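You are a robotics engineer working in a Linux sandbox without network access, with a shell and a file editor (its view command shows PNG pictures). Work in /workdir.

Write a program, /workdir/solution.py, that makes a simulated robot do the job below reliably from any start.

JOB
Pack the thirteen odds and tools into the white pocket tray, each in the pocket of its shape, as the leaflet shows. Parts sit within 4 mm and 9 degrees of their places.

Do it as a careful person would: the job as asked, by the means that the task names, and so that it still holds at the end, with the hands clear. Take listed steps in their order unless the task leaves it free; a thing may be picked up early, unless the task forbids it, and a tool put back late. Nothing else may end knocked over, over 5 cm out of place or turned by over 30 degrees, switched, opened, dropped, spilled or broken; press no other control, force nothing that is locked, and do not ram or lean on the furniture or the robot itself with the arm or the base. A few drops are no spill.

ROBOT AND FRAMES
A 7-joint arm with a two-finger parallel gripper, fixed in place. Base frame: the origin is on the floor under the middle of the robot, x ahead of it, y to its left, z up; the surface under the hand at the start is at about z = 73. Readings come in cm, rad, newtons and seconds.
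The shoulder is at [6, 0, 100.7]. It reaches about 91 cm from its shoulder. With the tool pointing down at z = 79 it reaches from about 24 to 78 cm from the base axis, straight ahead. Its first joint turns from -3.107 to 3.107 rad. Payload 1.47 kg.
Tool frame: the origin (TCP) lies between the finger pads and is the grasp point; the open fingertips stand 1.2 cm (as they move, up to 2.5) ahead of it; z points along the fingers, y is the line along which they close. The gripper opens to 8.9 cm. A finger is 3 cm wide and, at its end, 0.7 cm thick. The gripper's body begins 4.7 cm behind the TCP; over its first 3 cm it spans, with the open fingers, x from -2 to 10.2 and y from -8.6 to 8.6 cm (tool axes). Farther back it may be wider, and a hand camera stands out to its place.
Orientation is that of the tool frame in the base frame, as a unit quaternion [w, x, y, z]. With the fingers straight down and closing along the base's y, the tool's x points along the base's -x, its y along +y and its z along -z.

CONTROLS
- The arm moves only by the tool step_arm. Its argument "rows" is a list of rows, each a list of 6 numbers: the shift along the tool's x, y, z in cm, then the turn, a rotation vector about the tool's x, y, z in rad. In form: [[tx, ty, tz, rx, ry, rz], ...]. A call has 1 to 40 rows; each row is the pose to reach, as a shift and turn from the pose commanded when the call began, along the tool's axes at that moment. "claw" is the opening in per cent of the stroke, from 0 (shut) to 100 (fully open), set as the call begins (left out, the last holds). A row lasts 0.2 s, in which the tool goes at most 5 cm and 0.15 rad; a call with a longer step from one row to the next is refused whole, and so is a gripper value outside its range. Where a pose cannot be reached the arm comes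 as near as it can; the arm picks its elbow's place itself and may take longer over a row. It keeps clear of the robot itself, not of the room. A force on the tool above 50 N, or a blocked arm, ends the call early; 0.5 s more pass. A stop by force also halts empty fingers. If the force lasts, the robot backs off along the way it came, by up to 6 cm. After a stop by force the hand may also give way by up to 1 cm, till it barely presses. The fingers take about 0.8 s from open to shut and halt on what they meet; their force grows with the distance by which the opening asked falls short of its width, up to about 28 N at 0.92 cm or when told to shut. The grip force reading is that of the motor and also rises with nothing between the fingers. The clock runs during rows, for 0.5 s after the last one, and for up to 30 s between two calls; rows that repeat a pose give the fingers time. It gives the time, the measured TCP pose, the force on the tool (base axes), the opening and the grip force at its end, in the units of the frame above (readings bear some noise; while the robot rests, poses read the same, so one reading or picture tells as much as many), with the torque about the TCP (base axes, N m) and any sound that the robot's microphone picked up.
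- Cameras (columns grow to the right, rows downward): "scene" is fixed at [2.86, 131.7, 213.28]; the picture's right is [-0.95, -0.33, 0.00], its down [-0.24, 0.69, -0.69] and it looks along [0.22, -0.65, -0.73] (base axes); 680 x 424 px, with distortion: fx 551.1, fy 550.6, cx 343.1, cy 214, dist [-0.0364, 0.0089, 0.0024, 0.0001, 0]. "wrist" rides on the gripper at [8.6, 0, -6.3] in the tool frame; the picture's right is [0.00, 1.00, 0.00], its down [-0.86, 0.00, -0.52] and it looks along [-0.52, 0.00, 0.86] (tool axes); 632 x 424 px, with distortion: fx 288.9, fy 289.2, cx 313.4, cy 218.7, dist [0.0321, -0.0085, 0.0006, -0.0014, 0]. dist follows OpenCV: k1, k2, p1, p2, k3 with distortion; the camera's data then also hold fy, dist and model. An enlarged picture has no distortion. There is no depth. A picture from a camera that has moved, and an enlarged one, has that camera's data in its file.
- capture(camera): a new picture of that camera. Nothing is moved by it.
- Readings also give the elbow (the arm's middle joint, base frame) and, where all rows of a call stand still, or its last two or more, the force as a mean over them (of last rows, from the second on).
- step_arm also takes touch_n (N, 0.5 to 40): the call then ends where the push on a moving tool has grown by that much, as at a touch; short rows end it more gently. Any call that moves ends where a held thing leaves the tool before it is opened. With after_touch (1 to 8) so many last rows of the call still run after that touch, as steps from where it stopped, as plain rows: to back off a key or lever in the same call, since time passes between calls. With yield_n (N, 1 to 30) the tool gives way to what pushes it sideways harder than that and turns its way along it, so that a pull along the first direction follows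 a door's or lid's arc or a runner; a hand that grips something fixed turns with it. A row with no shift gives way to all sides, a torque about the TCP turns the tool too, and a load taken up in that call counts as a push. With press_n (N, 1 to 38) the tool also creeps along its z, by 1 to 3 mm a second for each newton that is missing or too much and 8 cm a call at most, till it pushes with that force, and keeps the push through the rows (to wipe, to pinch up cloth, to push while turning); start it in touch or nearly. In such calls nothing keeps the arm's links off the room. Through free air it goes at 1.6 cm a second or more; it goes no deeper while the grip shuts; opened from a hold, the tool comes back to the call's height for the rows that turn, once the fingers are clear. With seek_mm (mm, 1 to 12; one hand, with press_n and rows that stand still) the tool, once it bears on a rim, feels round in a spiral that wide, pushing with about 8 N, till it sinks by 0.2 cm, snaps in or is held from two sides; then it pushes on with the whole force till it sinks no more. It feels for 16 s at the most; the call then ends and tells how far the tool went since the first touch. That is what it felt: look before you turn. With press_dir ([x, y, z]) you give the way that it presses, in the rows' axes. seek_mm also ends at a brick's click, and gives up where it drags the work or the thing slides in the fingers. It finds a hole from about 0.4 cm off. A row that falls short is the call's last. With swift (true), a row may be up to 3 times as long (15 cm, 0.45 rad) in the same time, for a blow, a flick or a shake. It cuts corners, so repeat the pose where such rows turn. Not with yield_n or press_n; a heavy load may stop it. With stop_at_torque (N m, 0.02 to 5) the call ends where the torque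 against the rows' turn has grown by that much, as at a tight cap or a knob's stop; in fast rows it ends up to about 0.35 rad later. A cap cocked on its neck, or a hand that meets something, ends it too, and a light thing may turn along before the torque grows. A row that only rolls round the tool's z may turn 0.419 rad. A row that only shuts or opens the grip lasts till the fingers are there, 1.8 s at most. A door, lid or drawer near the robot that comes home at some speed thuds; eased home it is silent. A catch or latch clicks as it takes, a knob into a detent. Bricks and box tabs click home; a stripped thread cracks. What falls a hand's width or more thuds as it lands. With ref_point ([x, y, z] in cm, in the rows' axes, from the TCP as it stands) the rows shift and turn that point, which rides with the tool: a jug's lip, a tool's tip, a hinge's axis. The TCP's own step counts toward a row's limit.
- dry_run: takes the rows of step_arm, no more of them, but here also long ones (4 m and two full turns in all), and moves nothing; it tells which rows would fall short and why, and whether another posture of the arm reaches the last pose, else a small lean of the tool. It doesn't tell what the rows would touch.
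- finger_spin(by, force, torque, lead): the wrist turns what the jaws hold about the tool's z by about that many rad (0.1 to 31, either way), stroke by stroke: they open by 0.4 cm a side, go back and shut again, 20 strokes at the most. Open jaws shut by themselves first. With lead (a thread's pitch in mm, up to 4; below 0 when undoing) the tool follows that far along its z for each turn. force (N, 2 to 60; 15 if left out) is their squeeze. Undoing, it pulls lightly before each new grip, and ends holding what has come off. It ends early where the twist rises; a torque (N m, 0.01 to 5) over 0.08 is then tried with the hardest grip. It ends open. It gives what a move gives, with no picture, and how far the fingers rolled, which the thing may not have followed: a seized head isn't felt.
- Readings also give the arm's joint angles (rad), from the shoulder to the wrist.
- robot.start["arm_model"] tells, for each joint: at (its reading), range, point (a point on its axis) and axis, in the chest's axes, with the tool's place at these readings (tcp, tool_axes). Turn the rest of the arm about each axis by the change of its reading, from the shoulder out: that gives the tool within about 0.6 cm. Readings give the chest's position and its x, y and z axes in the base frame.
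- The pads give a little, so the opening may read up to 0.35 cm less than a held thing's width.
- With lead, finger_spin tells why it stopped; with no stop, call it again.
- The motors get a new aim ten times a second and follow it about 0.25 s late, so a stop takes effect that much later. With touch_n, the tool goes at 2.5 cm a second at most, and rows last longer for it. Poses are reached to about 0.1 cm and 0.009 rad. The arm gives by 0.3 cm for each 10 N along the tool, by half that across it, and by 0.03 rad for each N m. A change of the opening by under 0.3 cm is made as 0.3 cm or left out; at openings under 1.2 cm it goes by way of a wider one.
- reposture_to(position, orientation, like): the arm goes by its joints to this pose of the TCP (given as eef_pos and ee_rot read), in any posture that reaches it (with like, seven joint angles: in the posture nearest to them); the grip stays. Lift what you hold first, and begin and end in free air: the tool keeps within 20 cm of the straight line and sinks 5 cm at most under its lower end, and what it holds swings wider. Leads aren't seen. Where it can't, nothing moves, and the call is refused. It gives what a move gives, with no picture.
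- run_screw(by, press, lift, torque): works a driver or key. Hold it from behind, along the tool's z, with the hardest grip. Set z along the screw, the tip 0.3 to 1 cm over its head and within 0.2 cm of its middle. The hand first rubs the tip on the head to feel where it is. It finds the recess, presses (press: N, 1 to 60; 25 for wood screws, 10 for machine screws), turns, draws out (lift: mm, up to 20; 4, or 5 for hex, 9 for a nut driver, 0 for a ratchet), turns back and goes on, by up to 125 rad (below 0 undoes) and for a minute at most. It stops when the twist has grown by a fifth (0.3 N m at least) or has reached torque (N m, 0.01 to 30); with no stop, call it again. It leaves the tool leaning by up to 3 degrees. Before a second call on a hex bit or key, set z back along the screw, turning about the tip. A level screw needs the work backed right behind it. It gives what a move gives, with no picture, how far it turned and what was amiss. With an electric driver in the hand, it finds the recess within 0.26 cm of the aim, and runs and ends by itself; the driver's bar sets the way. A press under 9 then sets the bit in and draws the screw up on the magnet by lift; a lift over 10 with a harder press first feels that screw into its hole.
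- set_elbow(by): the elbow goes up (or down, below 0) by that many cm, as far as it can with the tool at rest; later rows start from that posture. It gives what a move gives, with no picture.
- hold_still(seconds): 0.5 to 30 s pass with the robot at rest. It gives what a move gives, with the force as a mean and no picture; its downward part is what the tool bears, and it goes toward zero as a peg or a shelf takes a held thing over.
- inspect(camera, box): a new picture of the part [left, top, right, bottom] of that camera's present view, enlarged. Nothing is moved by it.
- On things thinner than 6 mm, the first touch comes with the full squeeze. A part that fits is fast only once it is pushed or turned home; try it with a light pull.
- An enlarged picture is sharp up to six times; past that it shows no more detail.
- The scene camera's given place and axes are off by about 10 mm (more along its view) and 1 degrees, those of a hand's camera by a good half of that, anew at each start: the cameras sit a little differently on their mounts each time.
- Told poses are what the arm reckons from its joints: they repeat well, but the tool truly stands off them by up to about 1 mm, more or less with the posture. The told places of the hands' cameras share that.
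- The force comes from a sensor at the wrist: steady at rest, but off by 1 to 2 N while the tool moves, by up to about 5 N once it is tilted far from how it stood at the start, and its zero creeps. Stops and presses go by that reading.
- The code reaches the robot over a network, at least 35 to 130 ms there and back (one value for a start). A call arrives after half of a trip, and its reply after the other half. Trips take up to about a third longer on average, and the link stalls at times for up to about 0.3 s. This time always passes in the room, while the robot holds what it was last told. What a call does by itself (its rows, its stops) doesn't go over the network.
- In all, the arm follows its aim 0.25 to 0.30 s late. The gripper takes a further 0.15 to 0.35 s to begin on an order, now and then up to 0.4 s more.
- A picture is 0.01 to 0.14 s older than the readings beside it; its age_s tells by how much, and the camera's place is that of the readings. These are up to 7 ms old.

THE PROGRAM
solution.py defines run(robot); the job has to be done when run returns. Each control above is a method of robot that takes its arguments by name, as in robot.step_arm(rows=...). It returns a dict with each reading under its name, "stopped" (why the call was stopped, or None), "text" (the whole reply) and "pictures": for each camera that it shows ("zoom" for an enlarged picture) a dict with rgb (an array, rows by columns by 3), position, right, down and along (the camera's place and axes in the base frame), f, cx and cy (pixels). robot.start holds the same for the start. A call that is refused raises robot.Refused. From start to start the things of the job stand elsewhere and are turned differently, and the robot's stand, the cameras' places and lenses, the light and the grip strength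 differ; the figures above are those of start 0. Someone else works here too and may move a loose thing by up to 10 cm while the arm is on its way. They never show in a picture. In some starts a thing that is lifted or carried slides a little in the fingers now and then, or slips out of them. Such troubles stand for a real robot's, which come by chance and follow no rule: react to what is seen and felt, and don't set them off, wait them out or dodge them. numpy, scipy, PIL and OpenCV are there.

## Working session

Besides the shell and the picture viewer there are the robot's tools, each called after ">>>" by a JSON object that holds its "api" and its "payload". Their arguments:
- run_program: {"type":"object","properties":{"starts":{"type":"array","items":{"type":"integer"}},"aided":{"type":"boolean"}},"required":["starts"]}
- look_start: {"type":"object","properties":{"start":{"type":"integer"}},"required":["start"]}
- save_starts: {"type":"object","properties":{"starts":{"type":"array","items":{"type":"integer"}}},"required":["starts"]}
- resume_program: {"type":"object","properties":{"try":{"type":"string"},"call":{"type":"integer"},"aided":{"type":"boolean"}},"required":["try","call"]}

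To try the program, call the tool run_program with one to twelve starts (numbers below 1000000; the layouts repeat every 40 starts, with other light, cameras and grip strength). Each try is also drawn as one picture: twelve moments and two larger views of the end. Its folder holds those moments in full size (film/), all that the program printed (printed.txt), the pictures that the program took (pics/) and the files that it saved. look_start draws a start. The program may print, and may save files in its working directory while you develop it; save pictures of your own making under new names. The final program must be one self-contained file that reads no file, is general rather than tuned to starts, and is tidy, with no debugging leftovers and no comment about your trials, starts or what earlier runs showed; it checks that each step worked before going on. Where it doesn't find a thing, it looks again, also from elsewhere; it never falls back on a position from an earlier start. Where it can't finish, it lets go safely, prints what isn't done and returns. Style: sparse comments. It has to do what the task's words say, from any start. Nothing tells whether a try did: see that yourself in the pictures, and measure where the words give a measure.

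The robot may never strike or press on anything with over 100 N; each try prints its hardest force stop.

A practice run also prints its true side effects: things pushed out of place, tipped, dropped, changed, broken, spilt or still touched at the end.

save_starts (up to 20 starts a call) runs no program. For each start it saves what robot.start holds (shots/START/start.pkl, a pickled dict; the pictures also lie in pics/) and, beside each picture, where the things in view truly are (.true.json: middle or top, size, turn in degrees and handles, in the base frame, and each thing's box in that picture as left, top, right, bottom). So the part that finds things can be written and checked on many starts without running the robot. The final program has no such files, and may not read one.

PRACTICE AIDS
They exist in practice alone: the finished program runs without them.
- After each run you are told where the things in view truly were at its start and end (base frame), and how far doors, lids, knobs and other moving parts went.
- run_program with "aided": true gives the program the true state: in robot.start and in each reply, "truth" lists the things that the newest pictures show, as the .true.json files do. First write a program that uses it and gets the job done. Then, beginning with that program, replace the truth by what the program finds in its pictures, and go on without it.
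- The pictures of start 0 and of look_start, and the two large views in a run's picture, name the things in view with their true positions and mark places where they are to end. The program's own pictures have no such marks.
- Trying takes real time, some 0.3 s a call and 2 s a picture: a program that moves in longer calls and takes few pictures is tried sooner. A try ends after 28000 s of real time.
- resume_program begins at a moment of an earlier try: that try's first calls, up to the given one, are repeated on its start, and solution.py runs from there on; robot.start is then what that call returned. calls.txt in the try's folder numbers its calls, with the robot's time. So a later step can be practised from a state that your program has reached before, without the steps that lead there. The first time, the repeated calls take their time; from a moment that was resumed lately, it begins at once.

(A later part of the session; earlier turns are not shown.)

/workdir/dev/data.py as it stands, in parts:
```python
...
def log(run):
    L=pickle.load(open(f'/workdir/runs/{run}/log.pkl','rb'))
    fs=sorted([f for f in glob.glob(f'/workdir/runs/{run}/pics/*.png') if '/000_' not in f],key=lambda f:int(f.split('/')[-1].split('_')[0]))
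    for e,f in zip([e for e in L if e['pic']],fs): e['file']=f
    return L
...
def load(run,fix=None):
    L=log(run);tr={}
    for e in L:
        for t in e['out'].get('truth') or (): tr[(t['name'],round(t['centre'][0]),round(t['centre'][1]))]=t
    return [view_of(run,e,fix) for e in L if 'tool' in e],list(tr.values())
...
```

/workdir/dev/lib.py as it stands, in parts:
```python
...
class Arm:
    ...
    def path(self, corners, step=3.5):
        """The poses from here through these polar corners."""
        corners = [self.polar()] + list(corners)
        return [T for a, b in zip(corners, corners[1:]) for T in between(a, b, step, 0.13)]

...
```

View /tmp/a.png

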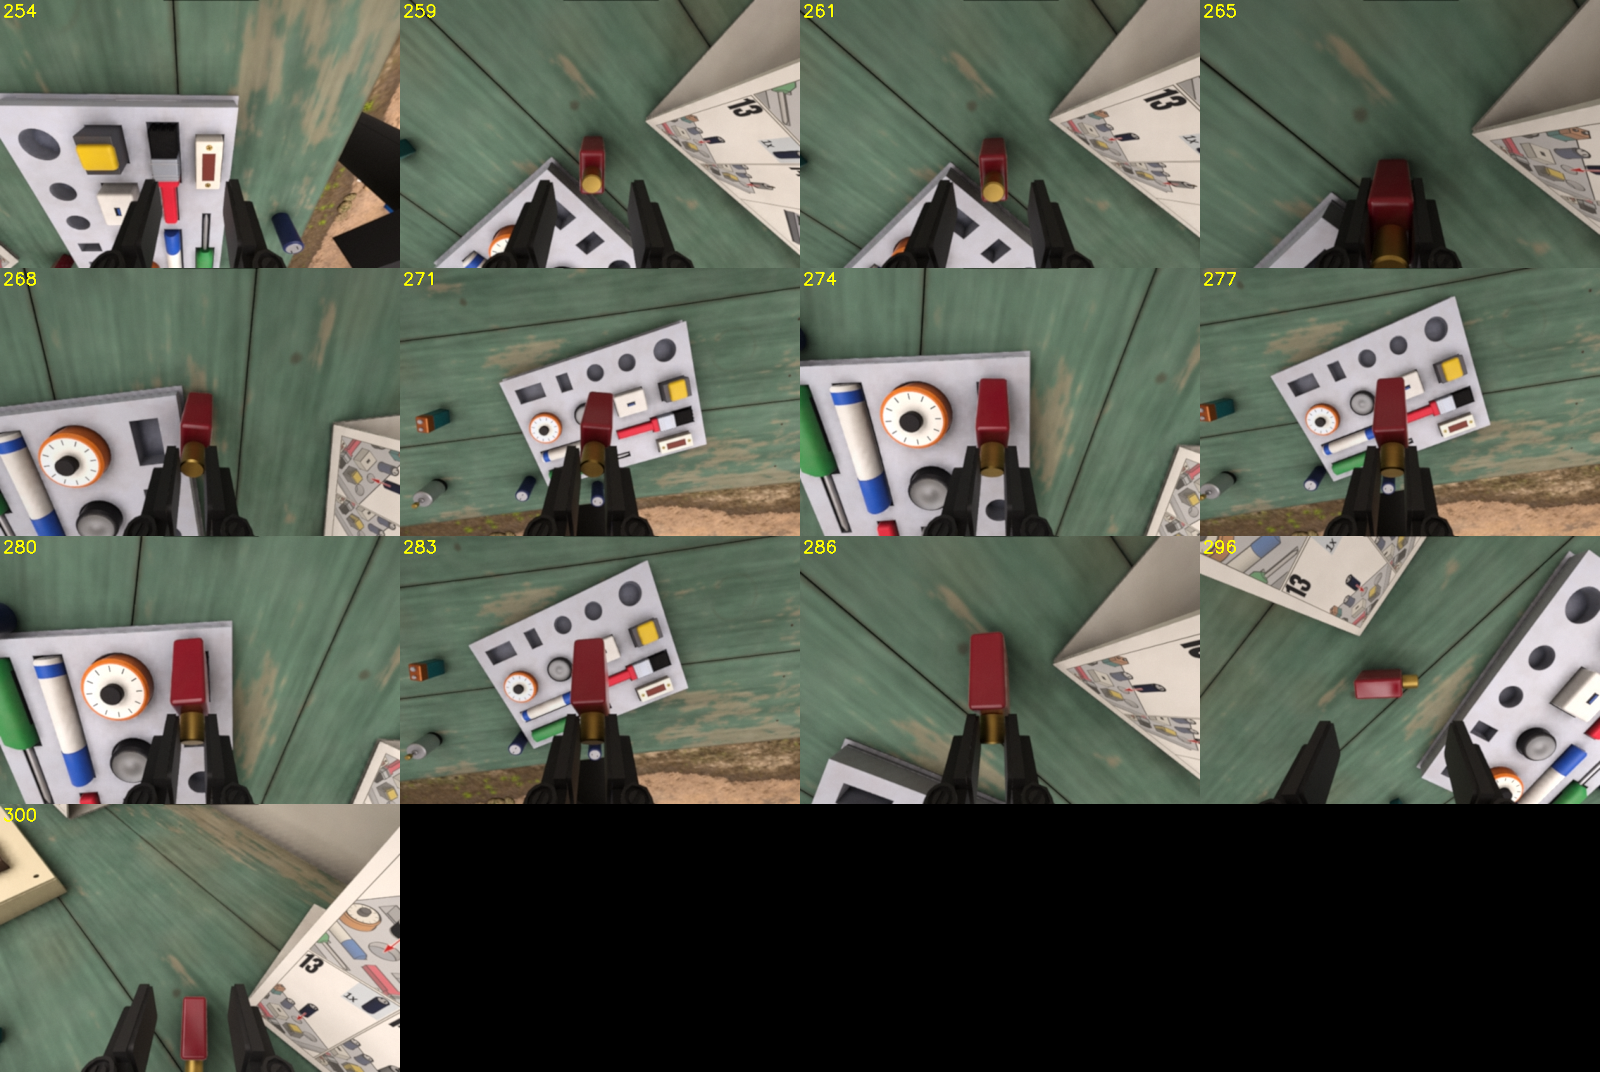

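```bash
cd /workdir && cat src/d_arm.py
```

```text
# ---------------------------------------------------------------- the arm

STROKE = 8.9
CAMERA_PITCH = 0.544
CAMERA = pose((8.6, 0, -6.3), (0, -CAMERA_PITCH, 0)) @ pose(turn=(0, 0, PI / 2))


def tip_depth(opening):
    """How far the fingertips stand ahead of the TCP."""
    return np.sqrt(5.5 ** 2 - ((opening - 1.8) / 2) ** 2) - 2.97


def finger_hulls(opening):
    """Convex pieces of both fingers in the tool frame, a little oversize."""
    tip, gap = tip_depth(opening), opening / 2
    plate = box(-1.65, 1.65, gap - 0.12, gap + 0.85, tip - 1.6, tip + 0.12)
    shank = box(-1.7, 1.7, gap - 0.12, gap + 1.25, tip - 5.0, tip - 1.0)
    knuckle = np.vstack([box(-1.9, 1.9, gap + 0.3, gap + 2.0, tip - 5.5, tip - 3.5),
                         box(-1.9, 1.9, gap + 0.3, gap + 4.6, tip - 7.0, tip - 5.2)])
    return [piece * (1, side, 1) for piece in (plate, shank, knuckle) for side in (1, -1)]


def pad_frame(tool, opening):
    """The frame in the middle of the pads: y the way they close, z upward."""
    level = unit(np.cross(tool[:3, 1], UP))
    return frame(level, tool[:3, 1], np.cross(level, tool[:3, 1]), apply(tool, (0, 0, tip_depth(opening) - 0.8)))


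def to_polar(T):
    """A tool pose as bearing, radius and height about the first joint, its lean, and its twist (0: camera outward)."""
    offset = T[:3, 3] - SHOULDER
    bearing = heading(offset)
    local = pose(turn=(0, 0, -bearing)) @ T
    axis = np.cross(-UP, local[:3, 2])
    lean = unit(axis) * np.arctan2(np.linalg.norm(axis), -local[2, 2])
    twist = heading((pose(turn=-lean) @ local)[:3, 0])
    return np.array([bearing, np.hypot(*offset[:2]), T[2, 3], lean[0], lean[1], twist])


def from_polar(polar):
    bearing, radius, z, lean_x, lean_y, twist = polar
    return (pose((*SHOULDER[:2], z), (0, 0, bearing)) @ pose((radius, 0, 0), (lean_x, lean_y, 0))
            @ pose(turn=(0, 0, twist)) @ pose(turn=(PI, 0, 0)))


def between(a, b, step, turn):
    """Poses after a up to b, both polar, so that the wrist never passes its stop."""
    length = np.linalg.norm([(b[0] - a[0]) * max(a[1], b[1]), b[1] - a[1], b[2] - a[2]])
    angle = np.hypot(abs(b[0] - a[0] + b[5] - a[5]) + 0.3 * abs(b[0] - a[0]), np.linalg.norm(b[3:5] - a[3:5]))
    count = int(max(1, np.ceil(length / step), np.ceil(angle / turn)))
    return [from_polar(a + (b - a) * (i + 1) / count) for i in range(count)]


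def straight(A, B, step, turn=0.1):
    change = turn_of(inv(A) @ B)
    shift = B[:3, 3] - A[:3, 3]
    count = int(max(1, np.ceil(np.linalg.norm(shift) / step), np.ceil(np.linalg.norm(change) / turn)))
    return [shifted(A @ pose(turn=change * t), shift * t) for t in (np.arange(count) + 1) / count]


class Arm:
    """The robot's calls in terms of poses. aim is the commanded pose of the tool, tool the measured one."""

    def __init__(self, robot):
        self.robot = robot
        self.offset, self.fix, self.gain = np.zeros(3), np.eye(4), np.ones(3)
        self.slipped_at = None
        self.note(robot.start)
        self.aim = self.tool
        self.mount = inv(self.tool) @ View(robot.start["pictures"]["wrist"]).told

    def note(self, reply):
        w, x, y, z = reply["ee_rot"]
        self.reading = pose(reply["eef_pos"], Rotation.from_quat([x, y, z, w]).as_rotvec())
        self.tool = shifted(self.reading, self.offset)
        self.opening = float(np.clip(reply["opening"], 0, STROKE))
        self.joints, self.clock, self.stopped = reply["joint angles"], reply["clock"], reply.get("stopped") or ""
        if "left the tool" in self.stopped:
            self.slipped_at = self.tool

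    def polar(self):
        polar = to_polar(self.aim)
        if abs(polar[5]) > 2.4 and abs(self.joints[6]) > 2:
            polar[5] = wrap(polar[5] + self.joints[6]) - self.joints[6]
        return polar

    def path(self, corners, step=3.5):
        """The poses from here through these polar corners."""
        corners = [self.polar()] + list(corners)
        return [T for a, b in zip(corners, corners[1:]) for T in between(a, b, step, 0.13)]

    def rows(self, poses):
        steps = [inv(self.aim) @ T for T in poses]
        return [[float(v) for v in (*step[:3, 3], *turn_of(step))] for step in steps]

    def follow(self, poses, opening=None, settle=2, **options):
        """Runs through these poses; False if the arm stopped or fell short."""
        poses = list(poses) + [poses[-1]] * settle
        if opening is not None:
            options["claw"] = float(np.clip(100 * opening / STROKE, 0, 100))
        for i in range(0, len(poses), 40):
            batch = poses[i:i + 40]
            try:
                self.note(self.robot.step_arm(rows=self.rows(batch), **options))
            except self.robot.Refused:
                trace('REFUSED')
                return False
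            options.pop("claw", None)
            miss = inv(batch[-1]) @ self.tool
            if self.stopped or np.linalg.norm(miss[:3, 3]) > 0.4 or np.linalg.norm(turn_of(miss)) > 0.04:
                trace('short', self.stopped[:60], miss[:3, 3].round(2), turn_of(miss).round(2)) if 'touch_n' not in options else 0
                self.aim = self.tool
                return False
            self.aim = batch[-1]
        return True

    def line(self, T, step=2.0, **options):
        return self.follow(straight(self.aim, T, step), **options)

    def rise(self, by):
        return self.line(shifted(self.aim, by * UP), step=1.2)

    def grip(self, opening):
        self.follow([self.aim], opening)

    def can_follow(self, poses):
        rows = np.array(self.rows(poses[i] for i in np.unique(np.linspace(0, len(poses) - 1, 40).round().astype(int))))
        for before, turn in zip(rows[:, 3:], rows[1:, 3:]):
            turn += 2 * PI * unit(turn) * np.round((before - turn) @ unit(turn) / (2 * PI))
        try:
            reply = self.robot.dry_run(rows=rows.tolist())
        except self.robot.Refused:
            return False
        trace('dry', reply["would fall short"][-150:]) if "would fall short" in reply else 0
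        return "would fall short" not in reply

    def reposture(self, polar):
        """Goes by the joints to this pose, with the elbow up and the wrist unflipped."""
        T = from_polar(polar)
        x, y, z, w = Rotation.from_matrix(T[:3, :3]).as_quat().tolist()
        try:
            self.note(self.robot.reposture_to(position=(T[:3, 3] - self.offset).tolist(), orientation=[w, x, y, z],
                                              like=[float(polar[0]), -0.2, 0, 1.9, 0, 1.45, -float(polar[5])]))
        except self.robot.Refused:
            trace('reposture refused')
            return False
        self.aim = self.tool
        trace('repostured', np.round(self.joints, 2), self.stopped)
        return not self.stopped

    def raise_elbow(self):
        try:
            self.note(self.robot.set_elbow(by=20))
        except self.robot.Refused:
            pass

    def view(self, picture):
        view = View(picture, self.fix, self.gain)
        view.tool, view.reading = view.told @ inv(self.mount), self.reading
        for piece in finger_hulls(self.opening):
            view.cover(view.blind, apply(view.tool, piece))
        return view

    def look(self, box=None):
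        """Takes a picture; its camera data also give the tool's pose more truly than the readings do."""
        if box is None:
            view = self.view(self.robot.capture(camera="wrist")["pictures"]["wrist"])
            self.offset = (view.tool - self.reading)[:3, 3]
            self.aim = self.tool = view.tool
            return view
        return self.view(self.robot.inspect(camera="wrist", box=[int(v) for v in box])["pictures"]["zoom"])
```

```bash
cd /workdir && cat src/e_plan.py
```

```text
# ---------------------------------------------------------------- where things are, and how to take them

TILTS = (0, 0.25, 0.5, 0.78, 1.03, -0.25, -0.54, -0.79)
SKEWS = ((0, 0), (0, 0.22), (0, -0.22), (0.35, 0), (-0.35, 0), (0.7, 0), (-0.7, 0))
PAD_GAP = 0.2


@functools.lru_cache(None)
def hand_points(opening):
    """Points on the outside of the fingers, and with a margin those of the gripper, its camera and the wrist."""
    tip = tip_depth(opening)
    profile = ((0, 0), (0, 0.7), (1.3, 0), (1.3, 1.05), (2.5, 1.05), (3.6, 1.1),
               (4.4, 1.9), (5.3, 3.9), (6, 4.9), (7.5, 4.9))
    points = [(x, side * (opening / 2 + out), tip - back)
              for back, out in profile for x in (-1.5, -0.5, 0.5, 1.5) for side in (1, -1)]
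    points += itertools.product((-2.7, 2.7), (-4.5, -2.2, 0, 2.2, 4.5), (-4.5, -6.5))
    points += itertools.product((4.5, 6.2, 8, 9.5, 11), (-1.8, 0, 1.8), (-5.2, -9))
    return np.vstack([points] + [ring(5.2, z, 14) for z in (-9, -11.5, -14, -17, -20, -23)])


def strain(tool):
    """The reach that is left at this pose, how far the last joint is turned, and where the joint before it can be."""
    flange = tool[:3, 3] - 24.7 * tool[:3, 2]
    back = SHOULDER - flange
    local = back @ tool[:3, :3]
    span = np.hypot(np.hypot(*local[:2]) - 7.6, local[2])
    elbow = (0.55 * back + UP * np.sqrt(max(0, 32.4 ** 2 - span ** 2 / 4))) @ tool[:3, :3]
    return 64.9 - span, abs(heading(-elbow)), flange + np.outer((7.6, -7.6), tool[:3, :2] @ unit(elbow[:2]))


def posture_cost(tool):
    spare, twist, _ = strain(tool)
    spare = min(spare, strain(shifted(tool, 8 * UP))[0])
    camera = np.hypot(*(apply(tool, (10, 0, -7)) - SHOULDER)[:2])
    if spare < 0.6 or twist > 2.9:
        return np.inf
    return 0.5 * max(0, 4 - spare) + 3 * max(0, twist - 2.4) + 0.4 * max(0, 18 - camera)


def closing_axes(part, up, tight):
    """Nearly level directions in the part's frame across which it can be gripped, each with its width."""
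    size = np.r_[(part.body[:, 1] - part.body[:, 0])[:2], part.high[2] - part.low[2]]
    if part.kind == "block":
        axes = [(np.eye(3)[k], size[k]) for k in range(part.turns == 1, 3) if abs(up[k]) < 0.45]
    elif part.kind == "drum" and abs(up[2]) > 0.9:
        axes = [(axis, size[1]) for axis in ring(1, 0, 24)[:12:1 + tight]]
    else:
        side = unit(np.cross(part.axis, up))
        axes = [(apply(pose(turn=lean * part.axis), side), size[1]) for lean in (0, 0.22, -0.22)[:1 + 2 * part.turns]]
        axes += [(UP, size[2])] * bool(tight and abs(up[2]) < 0.45)
    return [(sign * axis, width) for axis, width in axes for sign in (1, -1)]


def seat_fingers(part, axes, width, floors, aside):
    """Where the fingers cover most of the part while their tips stay above both floors.

    axes: the tool's, in the part's frame. floors: up direction, least height, and the cost of going lower.
    aside: how far off the middle they have to be. Returns the tool's pose in the part's frame and what the hold costs.
    """
    middle, size = part.body.mean(1), part.body[:, 1] - part.body[:, 0]
    by_ends = abs(axes[2, 1]) > 0.7
    middle[2] = part.middle[2] if by_ends else middle[2]
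    size = size * (np.abs(axes[:, 1]) < 0.5 if part.kind == "block" or by_ends else part.axis)
    face = ((np.arange(60)[:, None] + 0.5) * (0.819173, 0.671044, 0.549700) % 1 - 0.5) * size @ axes[:, ::2]
    tips = np.dstack(np.meshgrid(aside or np.arange(-2, 2.1, 0.25), np.arange(-2.5, 2.5, 0.08))).reshape(-1, 2)
    cover = (np.clip((1.5 - np.abs(face[:, 0] - tips[:, :1])) / 0.3, 0, 1)
             * np.clip((tips[:, 1:] - face[:, 1]) / 0.4, 0, 1) * (tips[:, 1:] - face[:, 1] < 3.3))
    share = cover.mean(1)
    off_centre = np.linalg.norm(cover @ face, axis=1) / (cover.sum(1) + 1e-9)
    cost = np.where(share > 0.13, 1 - np.sqrt(share), np.inf) + 0.1 * off_centre + 0.03 * np.abs(tips[:, 0])
    places = middle + tips @ axes[:, ::2].T
    for up, least, price in floors:
        lowest = places @ up - 1.5 * abs(axes[:, 0] @ up) - (width / 2 + 0.7) * abs(axes[:, 1] @ up)
        cost += price * np.maximum(0, least - lowest)
    best = cost.argmin()
    return frame(*axes.T, places[best] - axes[:, 2] * tip_depth(width)), 4 * cost[best]


class Item:
    """One part of the job. T is its pose, None while it is lost; once it is known for sure, its outline will do.

    last: where it first stood, or where the hand last had it.
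    """

    def __init__(self, name, part, x, y, turn):
        self.name, self.part = name, part
        self.seat = pose((x, y, TRAY_TOP - part.depth), (0, 0, turn))
        self.T = self.last = None
        self.packed = self.marks_read = self.sure = False
        self.ends_read = True
        self.roll = self.times_rolled = 0
        self.false_leads, self.failed_picks, self.blank_faces = [], [], []

    def put(self, T, sure):
        if self.T is None:
            self.blank_faces = []
        if self.T is None or np.linalg.norm((T - self.T)[:3, 3]) > 1 or angle_between(T, self.T) > 0.3:
            self.marks_read = False
        self.T, self.sure = settle(self.part, T), sure
        if sure and self.last is None:
            self.last = self.T

    def update(self, T, sure):
        """Takes up a new sighting. While the part hasn't moved, it keeps its own among the poses that look alike."""
        if angle_between(T, self.T) > 0.2:
            twins, count = self.part.twins(T) if self.part.inlay else [T], self.part.turns or 72
            same = min((P @ pose(turn=(0, 0, 2 * PI * k / count)) for P in twins for k in range(count)),
                       key=lambda P: angle_between(P, self.T))
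            if np.linalg.norm((same - self.T)[:3, 3]) < 0.5 and angle_between(same, self.T) < 0.2:
                T = same
        tumbled = min(T[2, :3] @ self.T[2, :3], T[:3, 2] @ self.T[:3, 2]) < 0.7
        self.put(T, sure)
        if tumbled:
            self.doubt()

    def doubt(self):
        """Forgets what only a close look can tell, as after a fall."""
        self.packed = self.marks_read = self.sure = False
        self.ends_read = self.part.inlay is None

    def lose(self):
        self.false_leads.append(apply(self.T, self.part.middle))
        self.T = None

    def times_misled(self, T):
        return sum(np.linalg.norm(apply(T, self.part.middle) - lead) < 2 for lead in self.false_leads)

    def remoteness(self, T):
        """How much less a lead is worth for being far from where the part last was."""
        return 0 if self.last is None else np.clip(0.008 * (np.linalg.norm((T - self.last)[:2, 3]) - 12), 0, 0.25)

    def seats(self):
        count = self.part.repeats if self.marks_read else self.part.turns or 24
        return [self.seat @ pose(turn=(0, 0, 2 * PI * k / count)) for k in range(count)]


class Move:
    """A way to take a part and set it down. hand: the tool in the part's frame; target: in the tray's if home.

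    skew: how far the hand comes in turned and leaning against the part's sides, where it can't come in square.
    """

    def __init__(self, hand, width, skew, target=None, home=False):
        self.hand, self.width, self.skew, self.target, self.home = hand, width, skew, target, home
        self.span = width / np.cos(skew[0]) + 3 * abs(np.tan(skew[0])) + 1.5 * abs(skew[1])
        self.opening = self.span + 1.0

    def swung(self, T, share=1.0):
        """The part's pose once the closing fingers have turned it into line with them."""
        tool = T @ self.hand
        pivot = apply(tool, (0, 0, tip_depth(self.width)))
        turn = self.skew[0] * UP + self.skew[1] * np.cross(tool[:3, 1], UP)
        return pose(pivot + 0.6 * abs(self.skew[1]) * UP, turn * share) @ shifted(T, -pivot)

    def pick(self, T):
        return self.swung(T) @ self.hand


class Scene:
    def __init__(self):
        self.items = [Item(*step) for step in STEPS]
        self.tray = self.leaflet = self.aerial = None
        self.clutter = self.room = np.zeros(PLAN.shape[:2], np.uint8)

    @property
    def table(self):
        return self.tray[2, 3]

    def move_tray(self, T):
        for item in self.items:
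            if item.packed:
                item.T = T @ inv(self.tray) @ item.T
        self.tray = T

    def load(self):
        return [(item.part, inv(self.tray) @ item.T) for item in self.items if item.packed]

    def target(self, move):
        return self.tray @ move.target if move.home else move.target

    def seat(self, item):
        return min((self.tray @ seat for seat in item.seats()), key=lambda T: angle_between(T, item.T))

    def is_home(self, item):
        part, T, seat = item.part, item.T, self.seat(item)
        off = apply(T, part.middle) - apply(seat, part.middle)
        lift = off[2] + np.abs(T[2, :2]) @ part.high[:2]
        return np.hypot(*off[:2]) < 0.35 and lift < 0.65 * part.depth and angle_between(T, seat) < 0.15

    def map_table(self, views):
        """Notes the room among the parts, and what else lies about on the table."""
        self.clutter, self.room = find_clutter(views, self.tray), np.zeros(PLAN.shape[:2], np.uint8)
        outlines = [footprint(shape, T) for shape, T in self.things() if isinstance(shape, Part)]
        outlines.append(footprint(TRAY_BULK, self.tray))
        cv2.fillConvexPoly(self.room, cv2.convexHull(np.vstack(outlines)), 1)
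        for outline in outlines:
            cv2.fillConvexPoly(self.clutter, outline, 0)
            cv2.polylines(self.clutter, [outline], True, 0, 11)
        self.clutter = cv2.dilate(self.clutter, np.ones((5, 5), np.uint8))

    def things(self, but=None):
        things = [(item.part, item.T) for item in self.items if item is not but]
        things += [(LEAFLET, self.leaflet), (AERIAL_BULK, self.aerial)]
        return [(shape, T) for shape, T in things if T is not None]

    def over_tray(self, point, margin=0.0):
        return (np.abs(apply(inv(self.tray), point)[:2]) < np.array([15, 10.5]) + margin).all()

    def near_tray(self, item):
        """Whether the part may be resting on the tray."""
        return TRAY_BULK.distance(apply(inv(self.tray) @ item.T, item.part.points) * (1, 1, 0)).min() < 0.1

    def propped(self, item):
        return self.near_tray(item) or touches(item.part, item.T, self.things(item), 0.4)

    def clearance(self, points, but=None, table=True):
        """The least distance, up to 3, from these points to anything; they may come near the table and the tray's top."""
        local = apply(inv(self.tray), points)
        over, beside = local[:, 2] - TRAY_TOP, (np.abs(local[:, :2]) - TRAY_BULK.high[:2]).max(1)
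        least = min(3.0, local[:, 2].min() + 0.8 if table else 3.0, np.maximum(beside, over + 0.8 * (over > 0.03)).min())
        for shape, T in self.things(but):
            local = apply(inv(T), points)
            local = local[((local > shape.low - 3) & (local < shape.high + 3)).all(1)]
            if len(local):
                least = min(least, shape.distance(local).min() - 0.5 * (not isinstance(shape, Part)))
        return least

    def headroom(self, tool, width, home):
        """How far above this pose the tool must stay for the fingertips to keep off the tray or the table."""
        tips = apply(tool, hand_points(round(width, 1)))[:, 2].min()
        return max(-0.1, self.table + TRAY_TOP * home + 0.1 - tips)

    def room_cost(self, tool, opening, but=None):
        wrist = np.vstack([ring(5, -3, 8), -6 * UP])
        points = np.vstack([apply(tool, hand_points(round(opening, 1))), *(wrist + joint for joint in strain(tool)[2])])
        gap = self.clearance(points, but)
        return np.inf if gap < 0.2 else 3 * max(0, 0.9 - gap) + 1.5 * self.cluttered(points)

    def cluttered(self, points):
        column, row = plan_cell(points[points[:, 2] < self.table + 7.7]).T
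        return self.clutter[row, column].any()

    def way_inward(self, item, tool, points):
        """The free level shift that takes the held part farthest from the table's edge; None if none is worth it."""
        def margin(way):
            return min(11, distances[tuple(plan_cell(body + way).T[::-1])].min())

        distances = cv2.distanceTransform(1 - self.clutter, cv2.DIST_L2, 5) / 2
        body, load = apply(item.T, item.part.surface[0]), apply(tool, points)
        best = margin(0) + 2, None
        for direction in ring(1, 0, 16):
            for length in range(1, 10):
                way = length * direction
                if (margin(way) < margin(way - direction) or self.cluttered(load + way) > self.cluttered(load)
                        or self.clearance(load + way, item, False) < 1.2 or posture_cost(shifted(tool, way)) == np.inf
                        or not self.room[tuple(plan_cell(body.mean(0) + way)[::-1])]):
                    break
                best = max(best, (margin(way) - 0.2 * length, way), key=lambda option: option[0])
        return best[1] if 0 < margin(0) < 7 else None

    def free_spots(self, item):
        """Places near the arm where the part can be set down on the bare table."""
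        radius = np.linalg.norm(PLAN - SHOULDER[:2], axis=2)
        taken = np.uint8((self.clutter > 0) | (self.room == 0))
        for shape, T in self.things(item) + [(TRAY_BULK, self.tray)]:
            cv2.fillConvexPoly(taken, footprint(shape, T), 1)
        free = cv2.distanceTransform(1 - taken, cv2.DIST_L2, 5) / 2
        worth = (np.minimum(free, item.part.radius + 6) - 0.03 * np.linalg.norm(PLAN - item.T[:2, 3], axis=2)
                 - 0.4 * np.maximum(0, np.abs(radius - 47) - 12) - 99 * (free < 3.5))
        spots = []
        for _ in range(5):
            spots.append(PLAN[np.unravel_index(worth.argmax(), worth.shape)])
            worth[np.linalg.norm(PLAN - spots[-1], axis=2) < 7] = -999
        return [np.r_[spot, self.table] for spot in spots]

    def moves_home(self, item, present):
        seats = [(0.0, self.tray @ seat) for seat in item.seats() if item.T[2, 2] > 0.7 and not item.roll]
        return self.moves(item, item.T, seats, True, present)

    def moves_aside(self, item, present):
        """Moves to the table that leave the part better placed: upright, or else a step nearer to that."""
        part, up = item.part, item.T[2, :3]
        spots = list(enumerate(self.free_spots(item)))
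        ahead = heading((self.tray @ item.seat)[:3, 0])
        standing, headlong = ([(0.4 * k + 0.6 * abs(yaw), part.resting(turn_of(pose(turn=(0, 0, ahead + yaw)) @ T), spot))
                               for k, spot in spots for yaw in np.arange(-5, 7) * PI / 6]
                              for T in (np.eye(4), pose(turn=(PI, 0, 0))))
        sides = [unit(up * (1, 1, 0))] if part.kind == "drum" and abs(up[2]) < 0.9 else ring(1, 0, 4)
        lying = [(0.4 * k, part.resting(turn_of(pose(turn=UP * (heading(spot - SHOULDER) + yaw))
                                                @ inv(frame(-UP, np.cross(UP, side), side, 0))), spot))
                 for k, spot in spots for yaw in (-1.57, -1.05, 1.05, 1.57) for side in sides
                 if up[2] < 0.7 and part.turns != 1]
        useful = {}
        for tight in (False, True):
            yield from self.moves(item, item.T, standing[::1 + 2 * tight], False, present, tight)
            for move in self.moves(item, item.T, lying, False, present, tight):
                if id(move.target) not in useful:
                    useful[id(move.target)] = any(self.moves(item, move.target, standing, False, present))
                if useful[id(move.target)]:
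                    yield move
        if up[2] < -0.7:
            yield from self.moves(item, item.T, headlong[::3], False, present, True)

    def moves(self, item, T, targets, home, present, tight=False):
        """Ways to bring the part from the pose T to one of the targets, given as (cost, pose); cheapest first.

        tight: also by poorer holds, which keep the fingers off what is near the part.
        """
        part, up, middle = item.part, T[2, :3], apply(T, item.part.middle)
        floors = [self.table] * (not self.over_tray(middle)) + [self.table + TRAY_TOP] * int(self.over_tray(middle, 4))
        floors += [floors[-1] + 0.8, floors[-1] + 1.6] * tight
        skews = [(turn, lean) for turn, lean in SKEWS
                 if (not turn or part.turns == 1) and (not lean or part.kind == "block" and not home)]
        drop_price = 50 if not home else 1.5 if part is MARKER else 0.8  # the marker rolls if it falls far
        options, holds = [], {}
        for (axis, width), tilt, floor, aside in itertools.product(closing_axes(part, up, tight), TILTS, floors,
                                                                   (0, 0.9, -0.9, 1.8, -1.8)[:1 + 4 * tight]):
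            down = unit(axis * (axis @ up) - up)
            z = down * np.cos(tilt) + np.cross(axis, down) * np.sin(tilt)
            axes = np.column_stack([np.cross(axis, z), axis, z])
            for extra, target in targets:
                end_up = target[2, :3]
                end_tilt, end_lean = np.arctan2(axes[:, 0] @ end_up, -z @ end_up), abs(axis @ end_up)
                if end_lean > (0.3 if part.kind == "rod" and not home else 0.05) or not -0.85 < end_tilt < 1.1:
                    continue
                key = (floor, aside, *axes.round(3).ravel(), *end_up.round(3))
                if key not in holds:
                    end_floor = self.table + TRAY_TOP * home + PAD_GAP - target[2, 3]
                    hand, cost = seat_fingers(part, axes, width, [(up, floor + 0.3 - T[2, 3], 50),
                                                                  (end_up, end_floor, drop_price)], aside)
                    holds[key] = hand, [(cost + np.abs(skew) @ (6, 24) + posture_cost(pick)
                                         + 0.2 * angle_between(present, pick)
                                         + 3 * sum(alike(pick, failed) for failed in item.failed_picks) ** 2, skew)
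                                        for skew in skews for pick in [Move(hand, width, skew).pick(T)]]
                hand, picks = holds[key]
                if min(picks)[0] < 30:
                    place = target @ hand
                    cost = (extra + posture_cost(place) + 0.1 * width + 0.1 * angle_between(T @ hand, place)
                            + 16 * end_lean + sum(abs(t) * (2.5 if t < 0 else 1.5) for t in (tilt, end_tilt)))
                    options += [(cost + more, Move(hand, width, skew, target, home)) for more, skew in picks
                                if cost + more < 30]
        options.sort(key=lambda option: option[0])
        ready, picks = [], {}
        for cost, move in options + [(np.inf, None)]:
            while ready and ready[0][0] <= cost:
                yield ready.pop(0)[1]
            if move is None:
                return
            key = id(move.hand), move.skew
            if key not in picks:
                picks[key] = self.pick_cost(item, T, move)
            more, move.opening = picks[key]
            if more < np.inf:
                more += self.place_cost(item, move.target @ move.hand, move, 0.35)
            if more < np.inf and home:
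                more += self.sight_cost(item, move)
            if more < np.inf and (home or self.clearance(apply(move.target, part.surface[0]), item) > 0.7):
                move.cost = cost + more
                move.target = inv(self.tray) @ move.target if home else move.target
                ready = sorted(ready + [(cost + more, move)], key=lambda option: option[0])

    def place_cost(self, item, tool, move, least):
        """What letting go at this pose costs; by then the part has to be at least so deep in its pocket."""
        raised = self.headroom(tool, move.width, move.home)
        if move.home and item.part.depth - raised < least:
            return np.inf
        return self.room_cost(shifted(tool, raised * UP), move.width + 1.0, item)

    def sight_cost(self, item, move):
        """What it costs if little of the tray shows to the hand's camera while the part hangs over its pocket."""
        T = shifted(move.target, (item.part.depth + 0.5) * UP)
        camera, points = T @ move.hand @ CAMERA, apply(self.tray, TRAY.points)
        local = apply(inv(camera), points)
        points = points[(np.abs(local[:, :2]) < local[:, 2:] * (1.05, 0.7)).all(1)]
        shown = (~hidden(camera[:3, 3], points, self.things(item) + [(item.part, T)])).sum()
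        return np.inf if shown < 75 else 0.05 * max(0, 110 - shown)

    def pick_cost(self, item, T, move):
        """What closing in on the part costs, and how wide to open for it."""
        if any(move.skew) and min(self.clearance(apply(move.swung(T, share), item.part.surface[0]), item)
                                  for share in (0.5, 1)) < 0.4:
            return np.inf, STROKE
        plays = np.array([0.7] if move.skew[1] else [2.4, 1.6, 1.0])
        return min((self.room_cost(move.pick(T), opening, None if T is item.T else item) + 0.4 * k, opening)
                   for k, opening in enumerate(np.minimum(move.span + plays, STROKE)))

    def drags(self, item, present, tipping):
        """Ways to draw the part into the open by its top, or to tip it by its edge: the tool's pose and the stroke."""
        points = apply(item.T, item.part.surface[0])
        height = points[:, 2].max()
        top, sides = points[points[:, 2] > height - 0.3], points[points[:, 2] > points[:, 2].min() + 0.6]
        top = np.r_[top[np.linalg.norm(top - top.mean(0), axis=1).argmin(), :2], height + tip_depth(0)]
        ways, leads, turns = ring(3.5, 0, 16), (0, 0.5), np.arange(4) * PI / 2
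        if tipping:
            across = unit(np.cross(UP, item.T[:3, 0]))
            top += across * ((apply(item.T, item.part.middle) - top) @ across)
            ways = [2.1 * side * across for side in (1, -1) if side * item.roll >= 0 or item.roll > 1]
            ways = [way for way in ways if self.clearance(sides + way, item, False) > 0.3]
            leads, turns = [0.9 if not item.roll else 0.65 if item.roll > 1 else 0.4], turns[1::2]
        options = []
        for way in ways:
            gain = sum(self.clearance(sides + share * way, item, False) for share in (0.3, 0.6, 1))
            gain += 2 * self.room[tuple(plan_cell(top + 2 * way)[::-1])]
            for turn, lead, tilt in itertools.product(turns, leads, (0, 0.4)):
                outward = np.cross(unit((top - SHOULDER) * (1, 1, 0)), UP)
                tool = (pose(top + lead * unit(way), tilt * outward) @ pose(turn=(0, 0, heading(way) + turn))
                        @ pose(turn=(PI, 0, 0)))
                cost = sum(posture_cost(T) + self.room_cost(T, 0, item) for T in (tool, shifted(tool, way)))
                if cost < np.inf:
                    cost += abs(np.sin(turn)) + 8 * tilt + 0.2 * angle_between(present, tool)
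                    options.append((cost - gain, tool, way))
        return [option[1:] for option in sorted(options, key=lambda option: option[0])]
```

```bash
cd /workdir && sed -n 292,392p src/f_job.py; cat dev/log_tail.py dev/run_tail.py dev/x_resume.py dev/mk.py; cat /tmp/bal.log; ls -la /tmp/bal.pkl
```

```text
        def marks_show(T):
            return part.marks and T[2, 2] > 0.9 and top_shown(view, part, T, things) > 0

        part, things = item.part, self.scene.things(item) + [(TRAY_BULK, self.scene.tray)]
        ends = not item.ends_read and any(top_shown(view, part, T, things) > 0.4 for T in part.twins(item.T))
        if not (ends or not item.marks_read and marks_show(item.T)):
            return False
        close = self.zoom(view, apply(item.T, part.points))
        item.T = fit_pose([close], part, item.T, LYING, 0.15, things).T
        if ends:
            item.T, item.blank_faces = read_ends(close, part, item.T, item.blank_faces, things)
            item.ends_read = True
        if marks_show(item.T):
            item.T, item.marks_read = read_marks(close, part, item.T), True
            trace('marks', item.name, round(np.degrees(heading(item.T[:3, 0])), 1), item.T[:2, 3].round(1))
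        return True

    def hunt(self, item, fallen=True):
        """Looks for a lost part, first near where it was, then everywhere; in the end a faint lead will do."""
        scene, leads = self.scene, []
        if fallen:
            item.doubt()
        self.hunts += 1
        bearing = to_polar(scene.tray)[0] + 0.12 * (self.hunts % 3 - 1)
        stations = [self.station_over(T, 25, aside, back) for T in (item.last, scene.tray) if fallen and T is not None
                    for aside, back in ((0, 0), (7, 8), (-7, 8))]
        for station in stations + [self.station(bearing + turn, radius, lean, 29) for turn, radius, lean in SURVEY]:
            self.travel(station, STROKE)
            view = self.look()
            if self.sight_tray([view]) is False:
                self.regain_tray()
            leads += [(rating - item.remoteness(T), part, T) for rating, part, T in self.scan(view, item.part, fallen)]
            self.assign(leads, [item], SEEN + 0.1)
            if item.T is not None:
                return True
        self.assign(leads, [item], 0.2)
        if item.T is None:
            item.false_leads.clear()
        return item.T is not None

    # ------------------------------------------------ taking a part

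    def first_in_reach(self, item, moves, beyond):
        """The first of the moves that the arm can make; beyond collects the poses that it can't reach."""
        def in_reach(*stages):
            return self.arm.can_follow(self.arm.path(to_polar(shifted(T, z * UP)) for T, z in stages))

        limit = len(beyond) + 16
        for move in moves:
            pick, place = move.pick(item.T), self.scene.target(move) @ move.hand
            if any(alike(T, other) for T in (pick, place) for other in beyond):
                continue
            if in_reach((pick, 7), (pick, 0), (pick, 5), (place, 5), (place, 0)):
                trace('move', item.name, move.home, round(move.cost, 1), move.skew, to_polar(pick).round(2), to_polar(place).round(2))
                return move
            beyond.append(place if in_reach((pick, 7), (pick, 0), (pick, 5)) else pick)
            trace('beyond', 'place' if beyond[-1] is place else 'pick', to_polar(beyond[-1]).round(2))
            if len(beyond) == limit:
                return None

    def choose(self, item):
        arm, scene = self.arm, self.scene
        for again in (False, True):
            beyond = []
            move = (self.first_in_reach(item, scene.moves_home(item, arm.aim), beyond)
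                    or self.first_in_reach(item, scene.moves_aside(item, arm.aim), beyond))
            if move or again or not beyond or not self.unwind():
                trace('no move', item.name, item.T[:3, 3].round(1), item.T[2, :3].round(2)) if not move else 0
                return move

    def close_in(self, item):
        """Brings the open fingers just over the part, as often as it takes; returns the move that then holds."""
        scene, part = self.scene, item.part
        move, low, stuck = None, False, False
        for _ in range(10):
            move, planned = move or self.choose(item), item.T
            top = apply(planned, part.points)[:, 2].max()
            if move:
                level = top + 0.8 if low else max(top + 2, scene.table + 8.5)
                arrived = self.travel(self.above(move.pick(planned), move.opening, level), move.opening)
            elif stuck:
                tipped = part is BRUSH and item.T[2, 2] < 0.7 and self.drag(item, tipping=True)
                if not (tipped or self.drag(item, tipping=False) or item.times_misled(item.T)):
                    item.lose()
                return None
            else:
                arrived, low, stuck = self.travel(self.station_over(planned, 14), STROKE), False, True
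            if not arrived:
                move, low = None, False
                continue
            views = [self.look()]
            if not low and scene.propped(item):
                views = self.look_twice(views[0])
            if not self.refresh(views, item):
                move, low = None, False
            elif item.T is None or len(views) > 1 and self.accept(item, views[-1]):
                return None
            elif np.linalg.norm((item.T - planned)[:3, 3]) > 4:
                move, low, stuck = None, False, False
            elif (self.look_closely(item, views[-1]) or move is None
                  or np.linalg.norm((item.T - planned)[:3, 3]) > 1 or angle_between(item.T, planned) > 0.15


LOG = []
_look = Arm.look


class _Spy:
    def __init__(self, robot):
        self.r = robot; self.start = robot.start; self.Refused = robot.Refused; self.n = 0; self.truth = robot.start.get('truth')

    def __getattr__(self, name):
        def call(**kw):
            self.n += 1
            out = getattr(self.r, name)(**kw)
            self.truth = out.get('truth', self.truth)
            e = dict(n=self.n, call=name, kw={k: v for k, v in kw.items() if k != 'rows'}, rows=len(kw.get('rows', ())),
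                     out={k: v for k, v in out.items() if k != 'pictures'},
                     pic={c: {k: v for k, v in p.items() if k != 'rgb'} for c, p in out.get('pictures', {}).items()})
            LOG.append(e)
            return out
        return call


def _dump():
    import pickle
    pickle.dump(LOG, open('log.pkl', 'wb'))


def _look2(self, box=None):
    v = _look(self, box)
    LOG[-1].update(tool=self.reading, aim=self.aim, opening=self.opening, fix=self.fix, gain=self.gain, mount=self.mount)
    return v


Arm.look = _look2


_trace = []


def trace(*a):
    _trace.append(' '.join(str(x) for x in (_spy.n, *a)))
    if LOG:
        LOG[-1].setdefault('trace', []).append(a)


def _state(job):
    s = job.scene
    return dict(tray=s.tray, leaflet=s.leaflet, items={i.name: (i.T, i.packed) for i in s.items},
                held=job.held and (job.held.name, job.grip))


def _wrap(name):
    f = getattr(Job, name)

    def g(self, *a, **k):
        before = _state(self)
        e = LOG[-1] if LOG else {}
        out = f(self, *a, **k)
        if name == 'take':
            e = LOG[-1]
        e.setdefault('steps', []).append((name, [getattr(x, 'name', None) for x in a], before, _state(self)))
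        return out
    setattr(Job, name, g)


for _n in ('sight_held', 'seated', 'refresh', 'take'):
    _wrap(_n)


def hooks(job):
    pass


#HOOKS
def run(robot):
    global _spy
    import time
    np.set_printoptions(suppress=True, linewidth=200, legacy='1.25')
    _spy = _Spy(robot)
    try:
        job = Job(_spy)
        hooks(job)
        job.run()
    finally:
        _dump()
        open('trace.txt', 'w').write('\n'.join(_trace) + '\n')
        print('cpu', round(time.process_time()), 'calls', _spy.n)


def hooks(job):
    assign = job.assign

    def first(leads, items, *a):
        job.assign = assign
        for item in job.scene.items[:PACKED]:
            item.T = item.last = job.scene.tray @ item.seat
            item.packed = True
        assign(leads, items, *a)
    job.assign = first
    survey = job.survey

    def then():
        ok = survey()
        job.scene.items[PACKED].doubt()
        job.scene.items[PACKED].T = None
        return ok
    job.survey = then
    job.inspect = lambda: None
    pack = job.pack
    job.pack = lambda item: pack(item) if item is job.scene.items[PACKED] else setattr(item, 'packed', True)


PACKED = 6
import sys
s=''.join(open(f'/workdir/dev/{n}.py').read() for n in('lib','log_tail','run_tail'))
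open('/workdir/solution.py','w').write(s.replace('#HOOKS',open(f'/workdir/dev/{sys.argv[1]}.py').read()+'\n'+'\n'.join(sys.argv[2:])+'\n\n'))ls: cannot access '/tmp/bal.pkl': No such file or directory
```

```bash
cd /workdir && cat > dev/t_open.py <<'E'
"""change of the opening between the grip and the release, over logged runs"""
from data import *
import os,collections
R=collections.defaultdict(list); odd=[]
for run in sorted(os.listdir('runs')):
    f=f'runs/{run}/log.pkl'
    if int(run[:3])<11 or not os.path.exists(f): continue
    L=pickle.load(open(f,'rb')); cur=None; g=None
    for e in L:
        if g is not None and e['call']=='step_arm':
            if 'claw' in e['kw'] and e['kw']['claw']>1 or 'left the tool' in (e['out'].get('stopped') or ''):
                if ds: R[cur].append((min(ds),max(ds)))
                if ds and (min(ds)<-0.12 or max(ds)>0.12): odd.append((run,n0,cur,g,w,np.round(ds,2).tolist(),(e['out'].get('stopped') or '')[:30]))
                g=None
            else: ds.append(e['out']['opening']-g)
        for t in e.get('trace',()):
            if t[0]=='move': cur=t[1]
            if t[0]=='gripped': g,w,ds,n0=t[1],t[2],[],e['n']
for k,v in R.items():
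    v=np.array(v); print(k,len(v),'min',np.percentile(v[:,0],[0,1,5,50]).round(2),'max',np.percentile(v[:,1],[50,99,100]).round(2))
for o in odd: print(o)
E
python dev/t_open.py 2>&1 | cut -c1-200
cat > solution.py <<'E'
def run(robot):
    s = robot.start
    print({k: v for k, v in s.items() if k not in ('pictures', 'arm_model', 'truth', 'text')})
    r = robot.capture(camera='wrist')
    print([t for t in r.get('truth', []) if 'bottle' in t['name'] or 'tray' in t['name']])
E
```

```text
screwdriver 136 min [-0.06 -0.02  0.    0.  ] max [0. 0. 0.]
brush 115 min [-0.08 -0.05  0.    0.  ] max [0. 0. 0.]
marker 191 min [-0.07  0.    0.    0.  ] max [0. 0. 0.]
fuse holder 153 min [-0.06  0.    0.    0.  ] max [0. 0. 0.]
timer 115 min [-0.79 -0.08 -0.04  0.  ] max [0. 0. 0.]
buzzer 134 min [-0.07 -0.02  0.    0.  ] max [0. 0. 0.]
charger 147 min [-0.05  0.    0.    0.  ] max [0.   0.07 0.07]
transformer 134 min [0. 0. 0. 0.] max [0. 0. 0.]
bottle 117 min [0. 0. 0. 0.] max [0. 0. 0.]
battery 141 min [-0.07 -0.07 -0.04  0.  ] max [0. 0. 0.]
first capacitor 143 min [-0.05 -0.05  0.    0.  ] max [0. 0. 0.]
second capacitor 168 min [-0.03  0.    0.    0.  ] max [0. 0. 0.]
motor 111 min [-0.03 -0.03  0.    0.  ] max [0. 0. 0.]
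('047_start317', 142, 'timer', 5.18, np.float64(5.2), [-0.79], '')
```

>>> {"api": "resume_program", "payload": {"try": "053_start340", "call": 267, "aided": true}}

```text
start 340: the program ran to its end; ended at 383 s after 1 calls; force stops 0; side effects: odd scent is still touched; picture: runs/054_start340/film.png
truly, at the start (base frame, cm): white pocket tray middle [50.6, 35.0, 74.1], turned -45.0 degrees; green screwdriver middle [25.1, 59.0, 74.2], turned 53.0 degrees; short red brush middle [54.5, 7.9, 73.9], turned 114.0 degrees; blue marker middle [38.1, 70.5, 74.0], turned -143.0 degrees; porcelain fuse holder middle [70.7, 6.7, 74.2], turned 61.0 degrees; orange timer middle [64.9, -1.9, 74.5], turned 121.0 degrees; round black buzzer middle [73.0, 21.9, 74.0], turned 90.0 degrees; white phone charger middle [25.8, 42.0, 74.4], turned 15.0 degrees; yellow transformer middle [62.0, 15.2, 74.8], turned -159.0 degrees; dark red scent bottle middle [52.0, 54.1, 76.4], turned -88.0 degrees; teal block battery middle [31.5, 53.7, 75.4], turned 30.0 degrees; tall blue capacitor middle [28.8, 34.7, 75.1], turned -170.0 degrees; tall blue capacitor middle [36.0, 23.2, 75.1], turned 108.0 degrees; round silver motor middle [17.5, 48.2, 75.6], turned 29.0 degrees; stub aerial middle [10.3, 62.6, 76.5], turned -45.0 degrees; brass thumb nut middle [-0.4, 64.7, 73.7], turned -45.0 degrees
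truly, at the end (base frame, cm): white pocket tray middle [50.0, 32.4, 74.1], turned -37.0 degrees; green screwdriver middle [40.2, 29.7, 75.1], turned -38.0 degrees; short red brush middle [53.0, 25.1, 75.3], turned -38.0 degrees; blue marker middle [41.7, 33.9, 75.3], turned -37.0 degrees; porcelain fuse holder middle [52.6, 20.2, 75.2], turned -37.0 degrees; orange timer middle [42.2, 39.9, 75.6], turned 142.0 degrees; round black buzzer middle [48.0, 35.6, 75.2], turned 98.0 degrees; white phone charger middle [53.9, 30.9, 75.4], turned -38.0 degrees; yellow transformer middle [59.7, 26.6, 75.7], turned 143.0 degrees; dark red scent bottle middle [47.6, 49.1, 76.9], turned -47.0 degrees; teal block battery middle [31.5, 53.7, 75.4], turned 30.0 degrees; tall blue capacitor middle [28.8, 34.7, 75.1], turned -170.0 degrees; tall blue capacitor middle [36.0, 23.2, 75.1], turned 108.0 degrees; round silver motor middle [17.5, 48.2, 75.6], turned 29.0 degrees; leaflet middle [79.9, 53.2, 86.3], turned -37.0 degrees; stub aerial middle [10.3, 62.6, 76.5], turned -45.0 degrees
{'stopped': None, 'clock': 382.4, 'eef_pos': [48.18, 48.01, 82.11], 'ee_rot': [-0.109, 0.376, 0.919, 0.051], 'force': [2.4, 2.9, 4.6], 'mean force': [2.22, 2.77, 4.58], 'wrist_torque': [0.15, 0.05, 0.03], 'opening': 1.61, 'grip_force': 28.0, 'joint angles': [0.466, 0.77, 0.424, 1.449, -0.059, 0.962, -1.553], 'elbow': [26.29, 12.6, 118.41], "joints allow a turn about the tool's z of": [5.061, -1.92], 'chest position': [0.0, 0.01, 100.72], 'chest axes': [[1.0, 0.0, 0.0], [0.0, 1.0, 0.0], [0.0, 0.0, 1.0]]}
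[{'name': 'white pocket tray', 'centre': [50.0, 32.4, 74.1], 'size': [30.8, 21.8, 2.2], 'yaw': -37.0, 'tilt': 0, 'foot_top_z': [73.0, 75.2]}, {'name': 'dark red scent bottle', 'centre': [47.6, 49.1, 76.9], 'size': [4.2, 2.2, 6.8], 'yaw': -47.0, 'tilt': 15, 'foot_top_z': [73.0, 80.7]}]
```

```bash
cd /workdir && cp dev/sol_053.py solution.py && cat > dev/t_left.py <<'E'
"""slips: part, call, opening at the stop, height and distance from the grip"""
from data import *
import os,collections
C=collections.Counter()
for run in sorted(os.listdir('runs')):
    f=f'runs/{run}/log.pkl'
    if int(run[:3])<11 or not os.path.exists(f): continue
    L=pickle.load(open(f,'rb')); cur=None; g=None
    for i,e in enumerate(L):
        if e['call']=='step_arm' and 'left the tool' in (e['out'].get('stopped') or '') and g is not None:
            d=np.array(e['out']['eef_pos'])-p0; C[cur]+=1
            print(run,e['n'],cur,'grip',g,'now',e['out']['opening'],'up %.1f'%d[2],'away %.1f'%np.hypot(*d[:2]),'t %.1f'%(e['out']['clock']-t0)); g=None
        for t in e.get('trace',()):
            if t[0]=='move': cur=t[1]
            if t[0]=='gripped': g,p0,t0=t[1],np.array(e['out']['eef_pos']),e['out']['clock']
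print(C)
E
python dev/t_left.py; cat /tmp/bal.log; ls -la /tmp/bal.pkl
```

```text
011_start0 451 transformer grip 3.01 now 0.0 up 5.7 away 2.5 t 1.6
011_start1 269 battery grip 1.72 now 0.0 up 27.9 away 5.6 t 4.6
011_start7 640 screwdriver grip 2.42 now 0.0 up 5.8 away 3.1 t 1.8
011_start7 658 screwdriver grip 2.42 now 0.0 up 8.3 away 4.3 t 2.2
014_start0 174 buzzer grip 3.9 now 2.05 up 4.1 away 39.0 t 4.7
014_start23 215 transformer grip 3.99 now 0.77 up 4.2 away 10.0 t 3.1
014_start23 475 transformer grip 3.01 now 0.0 up 4.3 away 0.7 t 2.4
014_start23 633 second capacitor grip 2.45 now 0.0 up 6.0 away 3.6 t 2.3
014_start7 355 second capacitor grip 2.45 now 0.0 up 8.6 away 19.8 t 3.8
017_start9 781 second capacitor grip 2.44 now 0.0 up 4.6 away 0.8 t 4.4
023_start19 494 marker grip 1.83 now 0.0 up 4.2 away 3.2 t 1.7
023_start19 560 timer grip 5.15 now 2.07 up 4.1 away 3.6 t 1.7
023_start31 796 first capacitor grip 2.48 now 0.0 up 4.3 away 0.3 t 1.6
023_start36 110 brush grip 2.6 now 0.0 up 5.9 away 2.6 t 1.7
024_start19 290 battery grip 2.61 now 0.0 up 11.0 away 1.3 t 3.1
024_start29 140 timer grip 5.15 now 1.24 up 4.1 away 7.2 t 2.8
026_start44 87 marker grip 1.84 now 0.0 up 4.2 away 17.7 t 7.0
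026_start44 237 charger grip 3.6 now 0.0 up 5.9 away 1.8 t 1.8
028_start91 194 buzzer grip 3.93 now 0.0 up 4.2 away 7.3 t 1.8
031_start91 163 charger grip 4.81 now 3.43 up 5.9 away 3.4 t 1.6
032_start62 303 battery grip 2.59 now 0.0 up 11.0 away 0.1 t 2.7
032_start64 63 brush grip 2.6 now 0.0 up 4.0 away 10.5 t 2.7
032_start64 129 fuse holder grip 5.61 now 0.0 up 6.0 away 4.2 t 2.8
032_start64 364 second capacitor grip 2.49 now 0.0 up 4.3 away 19.0 t 3.4
032_start65 309 first capacitor grip 2.48 now 0.0 up 6.1 away 16.6 t 3.5
033_start107 277 battery grip 2.6 now 0.0 up 6.1 away 2.6 t 1.7
033_start118 216 transformer grip 4.0 now 1.73 up 6.2 away 1.7 t 1.6
038_start134 249 charger grip 3.59 now 0.0 up 6.0 away 0.1 t 1.5
038_start150 111 marker grip 1.82 now 0.0 up 6.0 away 12.7 t 2.4
039_start150 283 fuse holder grip 5.6 now 0.16 up 4.2 away 0.1 t 1.8
040_start150 279 transformer grip 4.0 now 0.13 up 4.2 away 2.2 t 1.7
040_start150 297 transformer grip 4.0 now 0.58 up 4.3 away 21.2 t 4.1
040_start64 351 charger grip 3.61 now 0.99 up 8.5 away 6.0 t 2.1
041_start107 161 timer grip 5.19 now 3.85 up 6.0 away 3.9 t 1.8
041_start107 539 bottle grip 4.2 now 0.99 up 6.1 away 4.5 t 1.8
041_start72 60 brush grip 2.39 now 2.6 up -0.0 away 62.0 t 31.3
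042_start118 144 fuse holder grip 5.6 now 0.0 up 6.2 away 1.3 t 2.2
043_start44 219 timer grip 5.17 now 3.47 up 4.1 away 8.8 t 3.9
049_start5 171 buzzer grip 3.94 now 0.0 up 1.1 away 7.0 t 2.4
052_start328 169 buzzer grip 3.94 now 0.0 up 4.2 away 24.7 t 3.7
Counter({'transformer': 6, 'battery': 4, 'buzzer': 4, 'second capacitor': 4, 'timer': 4, 'charger': 4, 'marker': 3, 'brush': 3, 'fuse holder': 3, 'screwdriver': 2, 'first capacitor': 2, 'bottle': 1})
-rw-r--r-- 1 agent agent 141079 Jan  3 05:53 /tmp/bal.pkl
```

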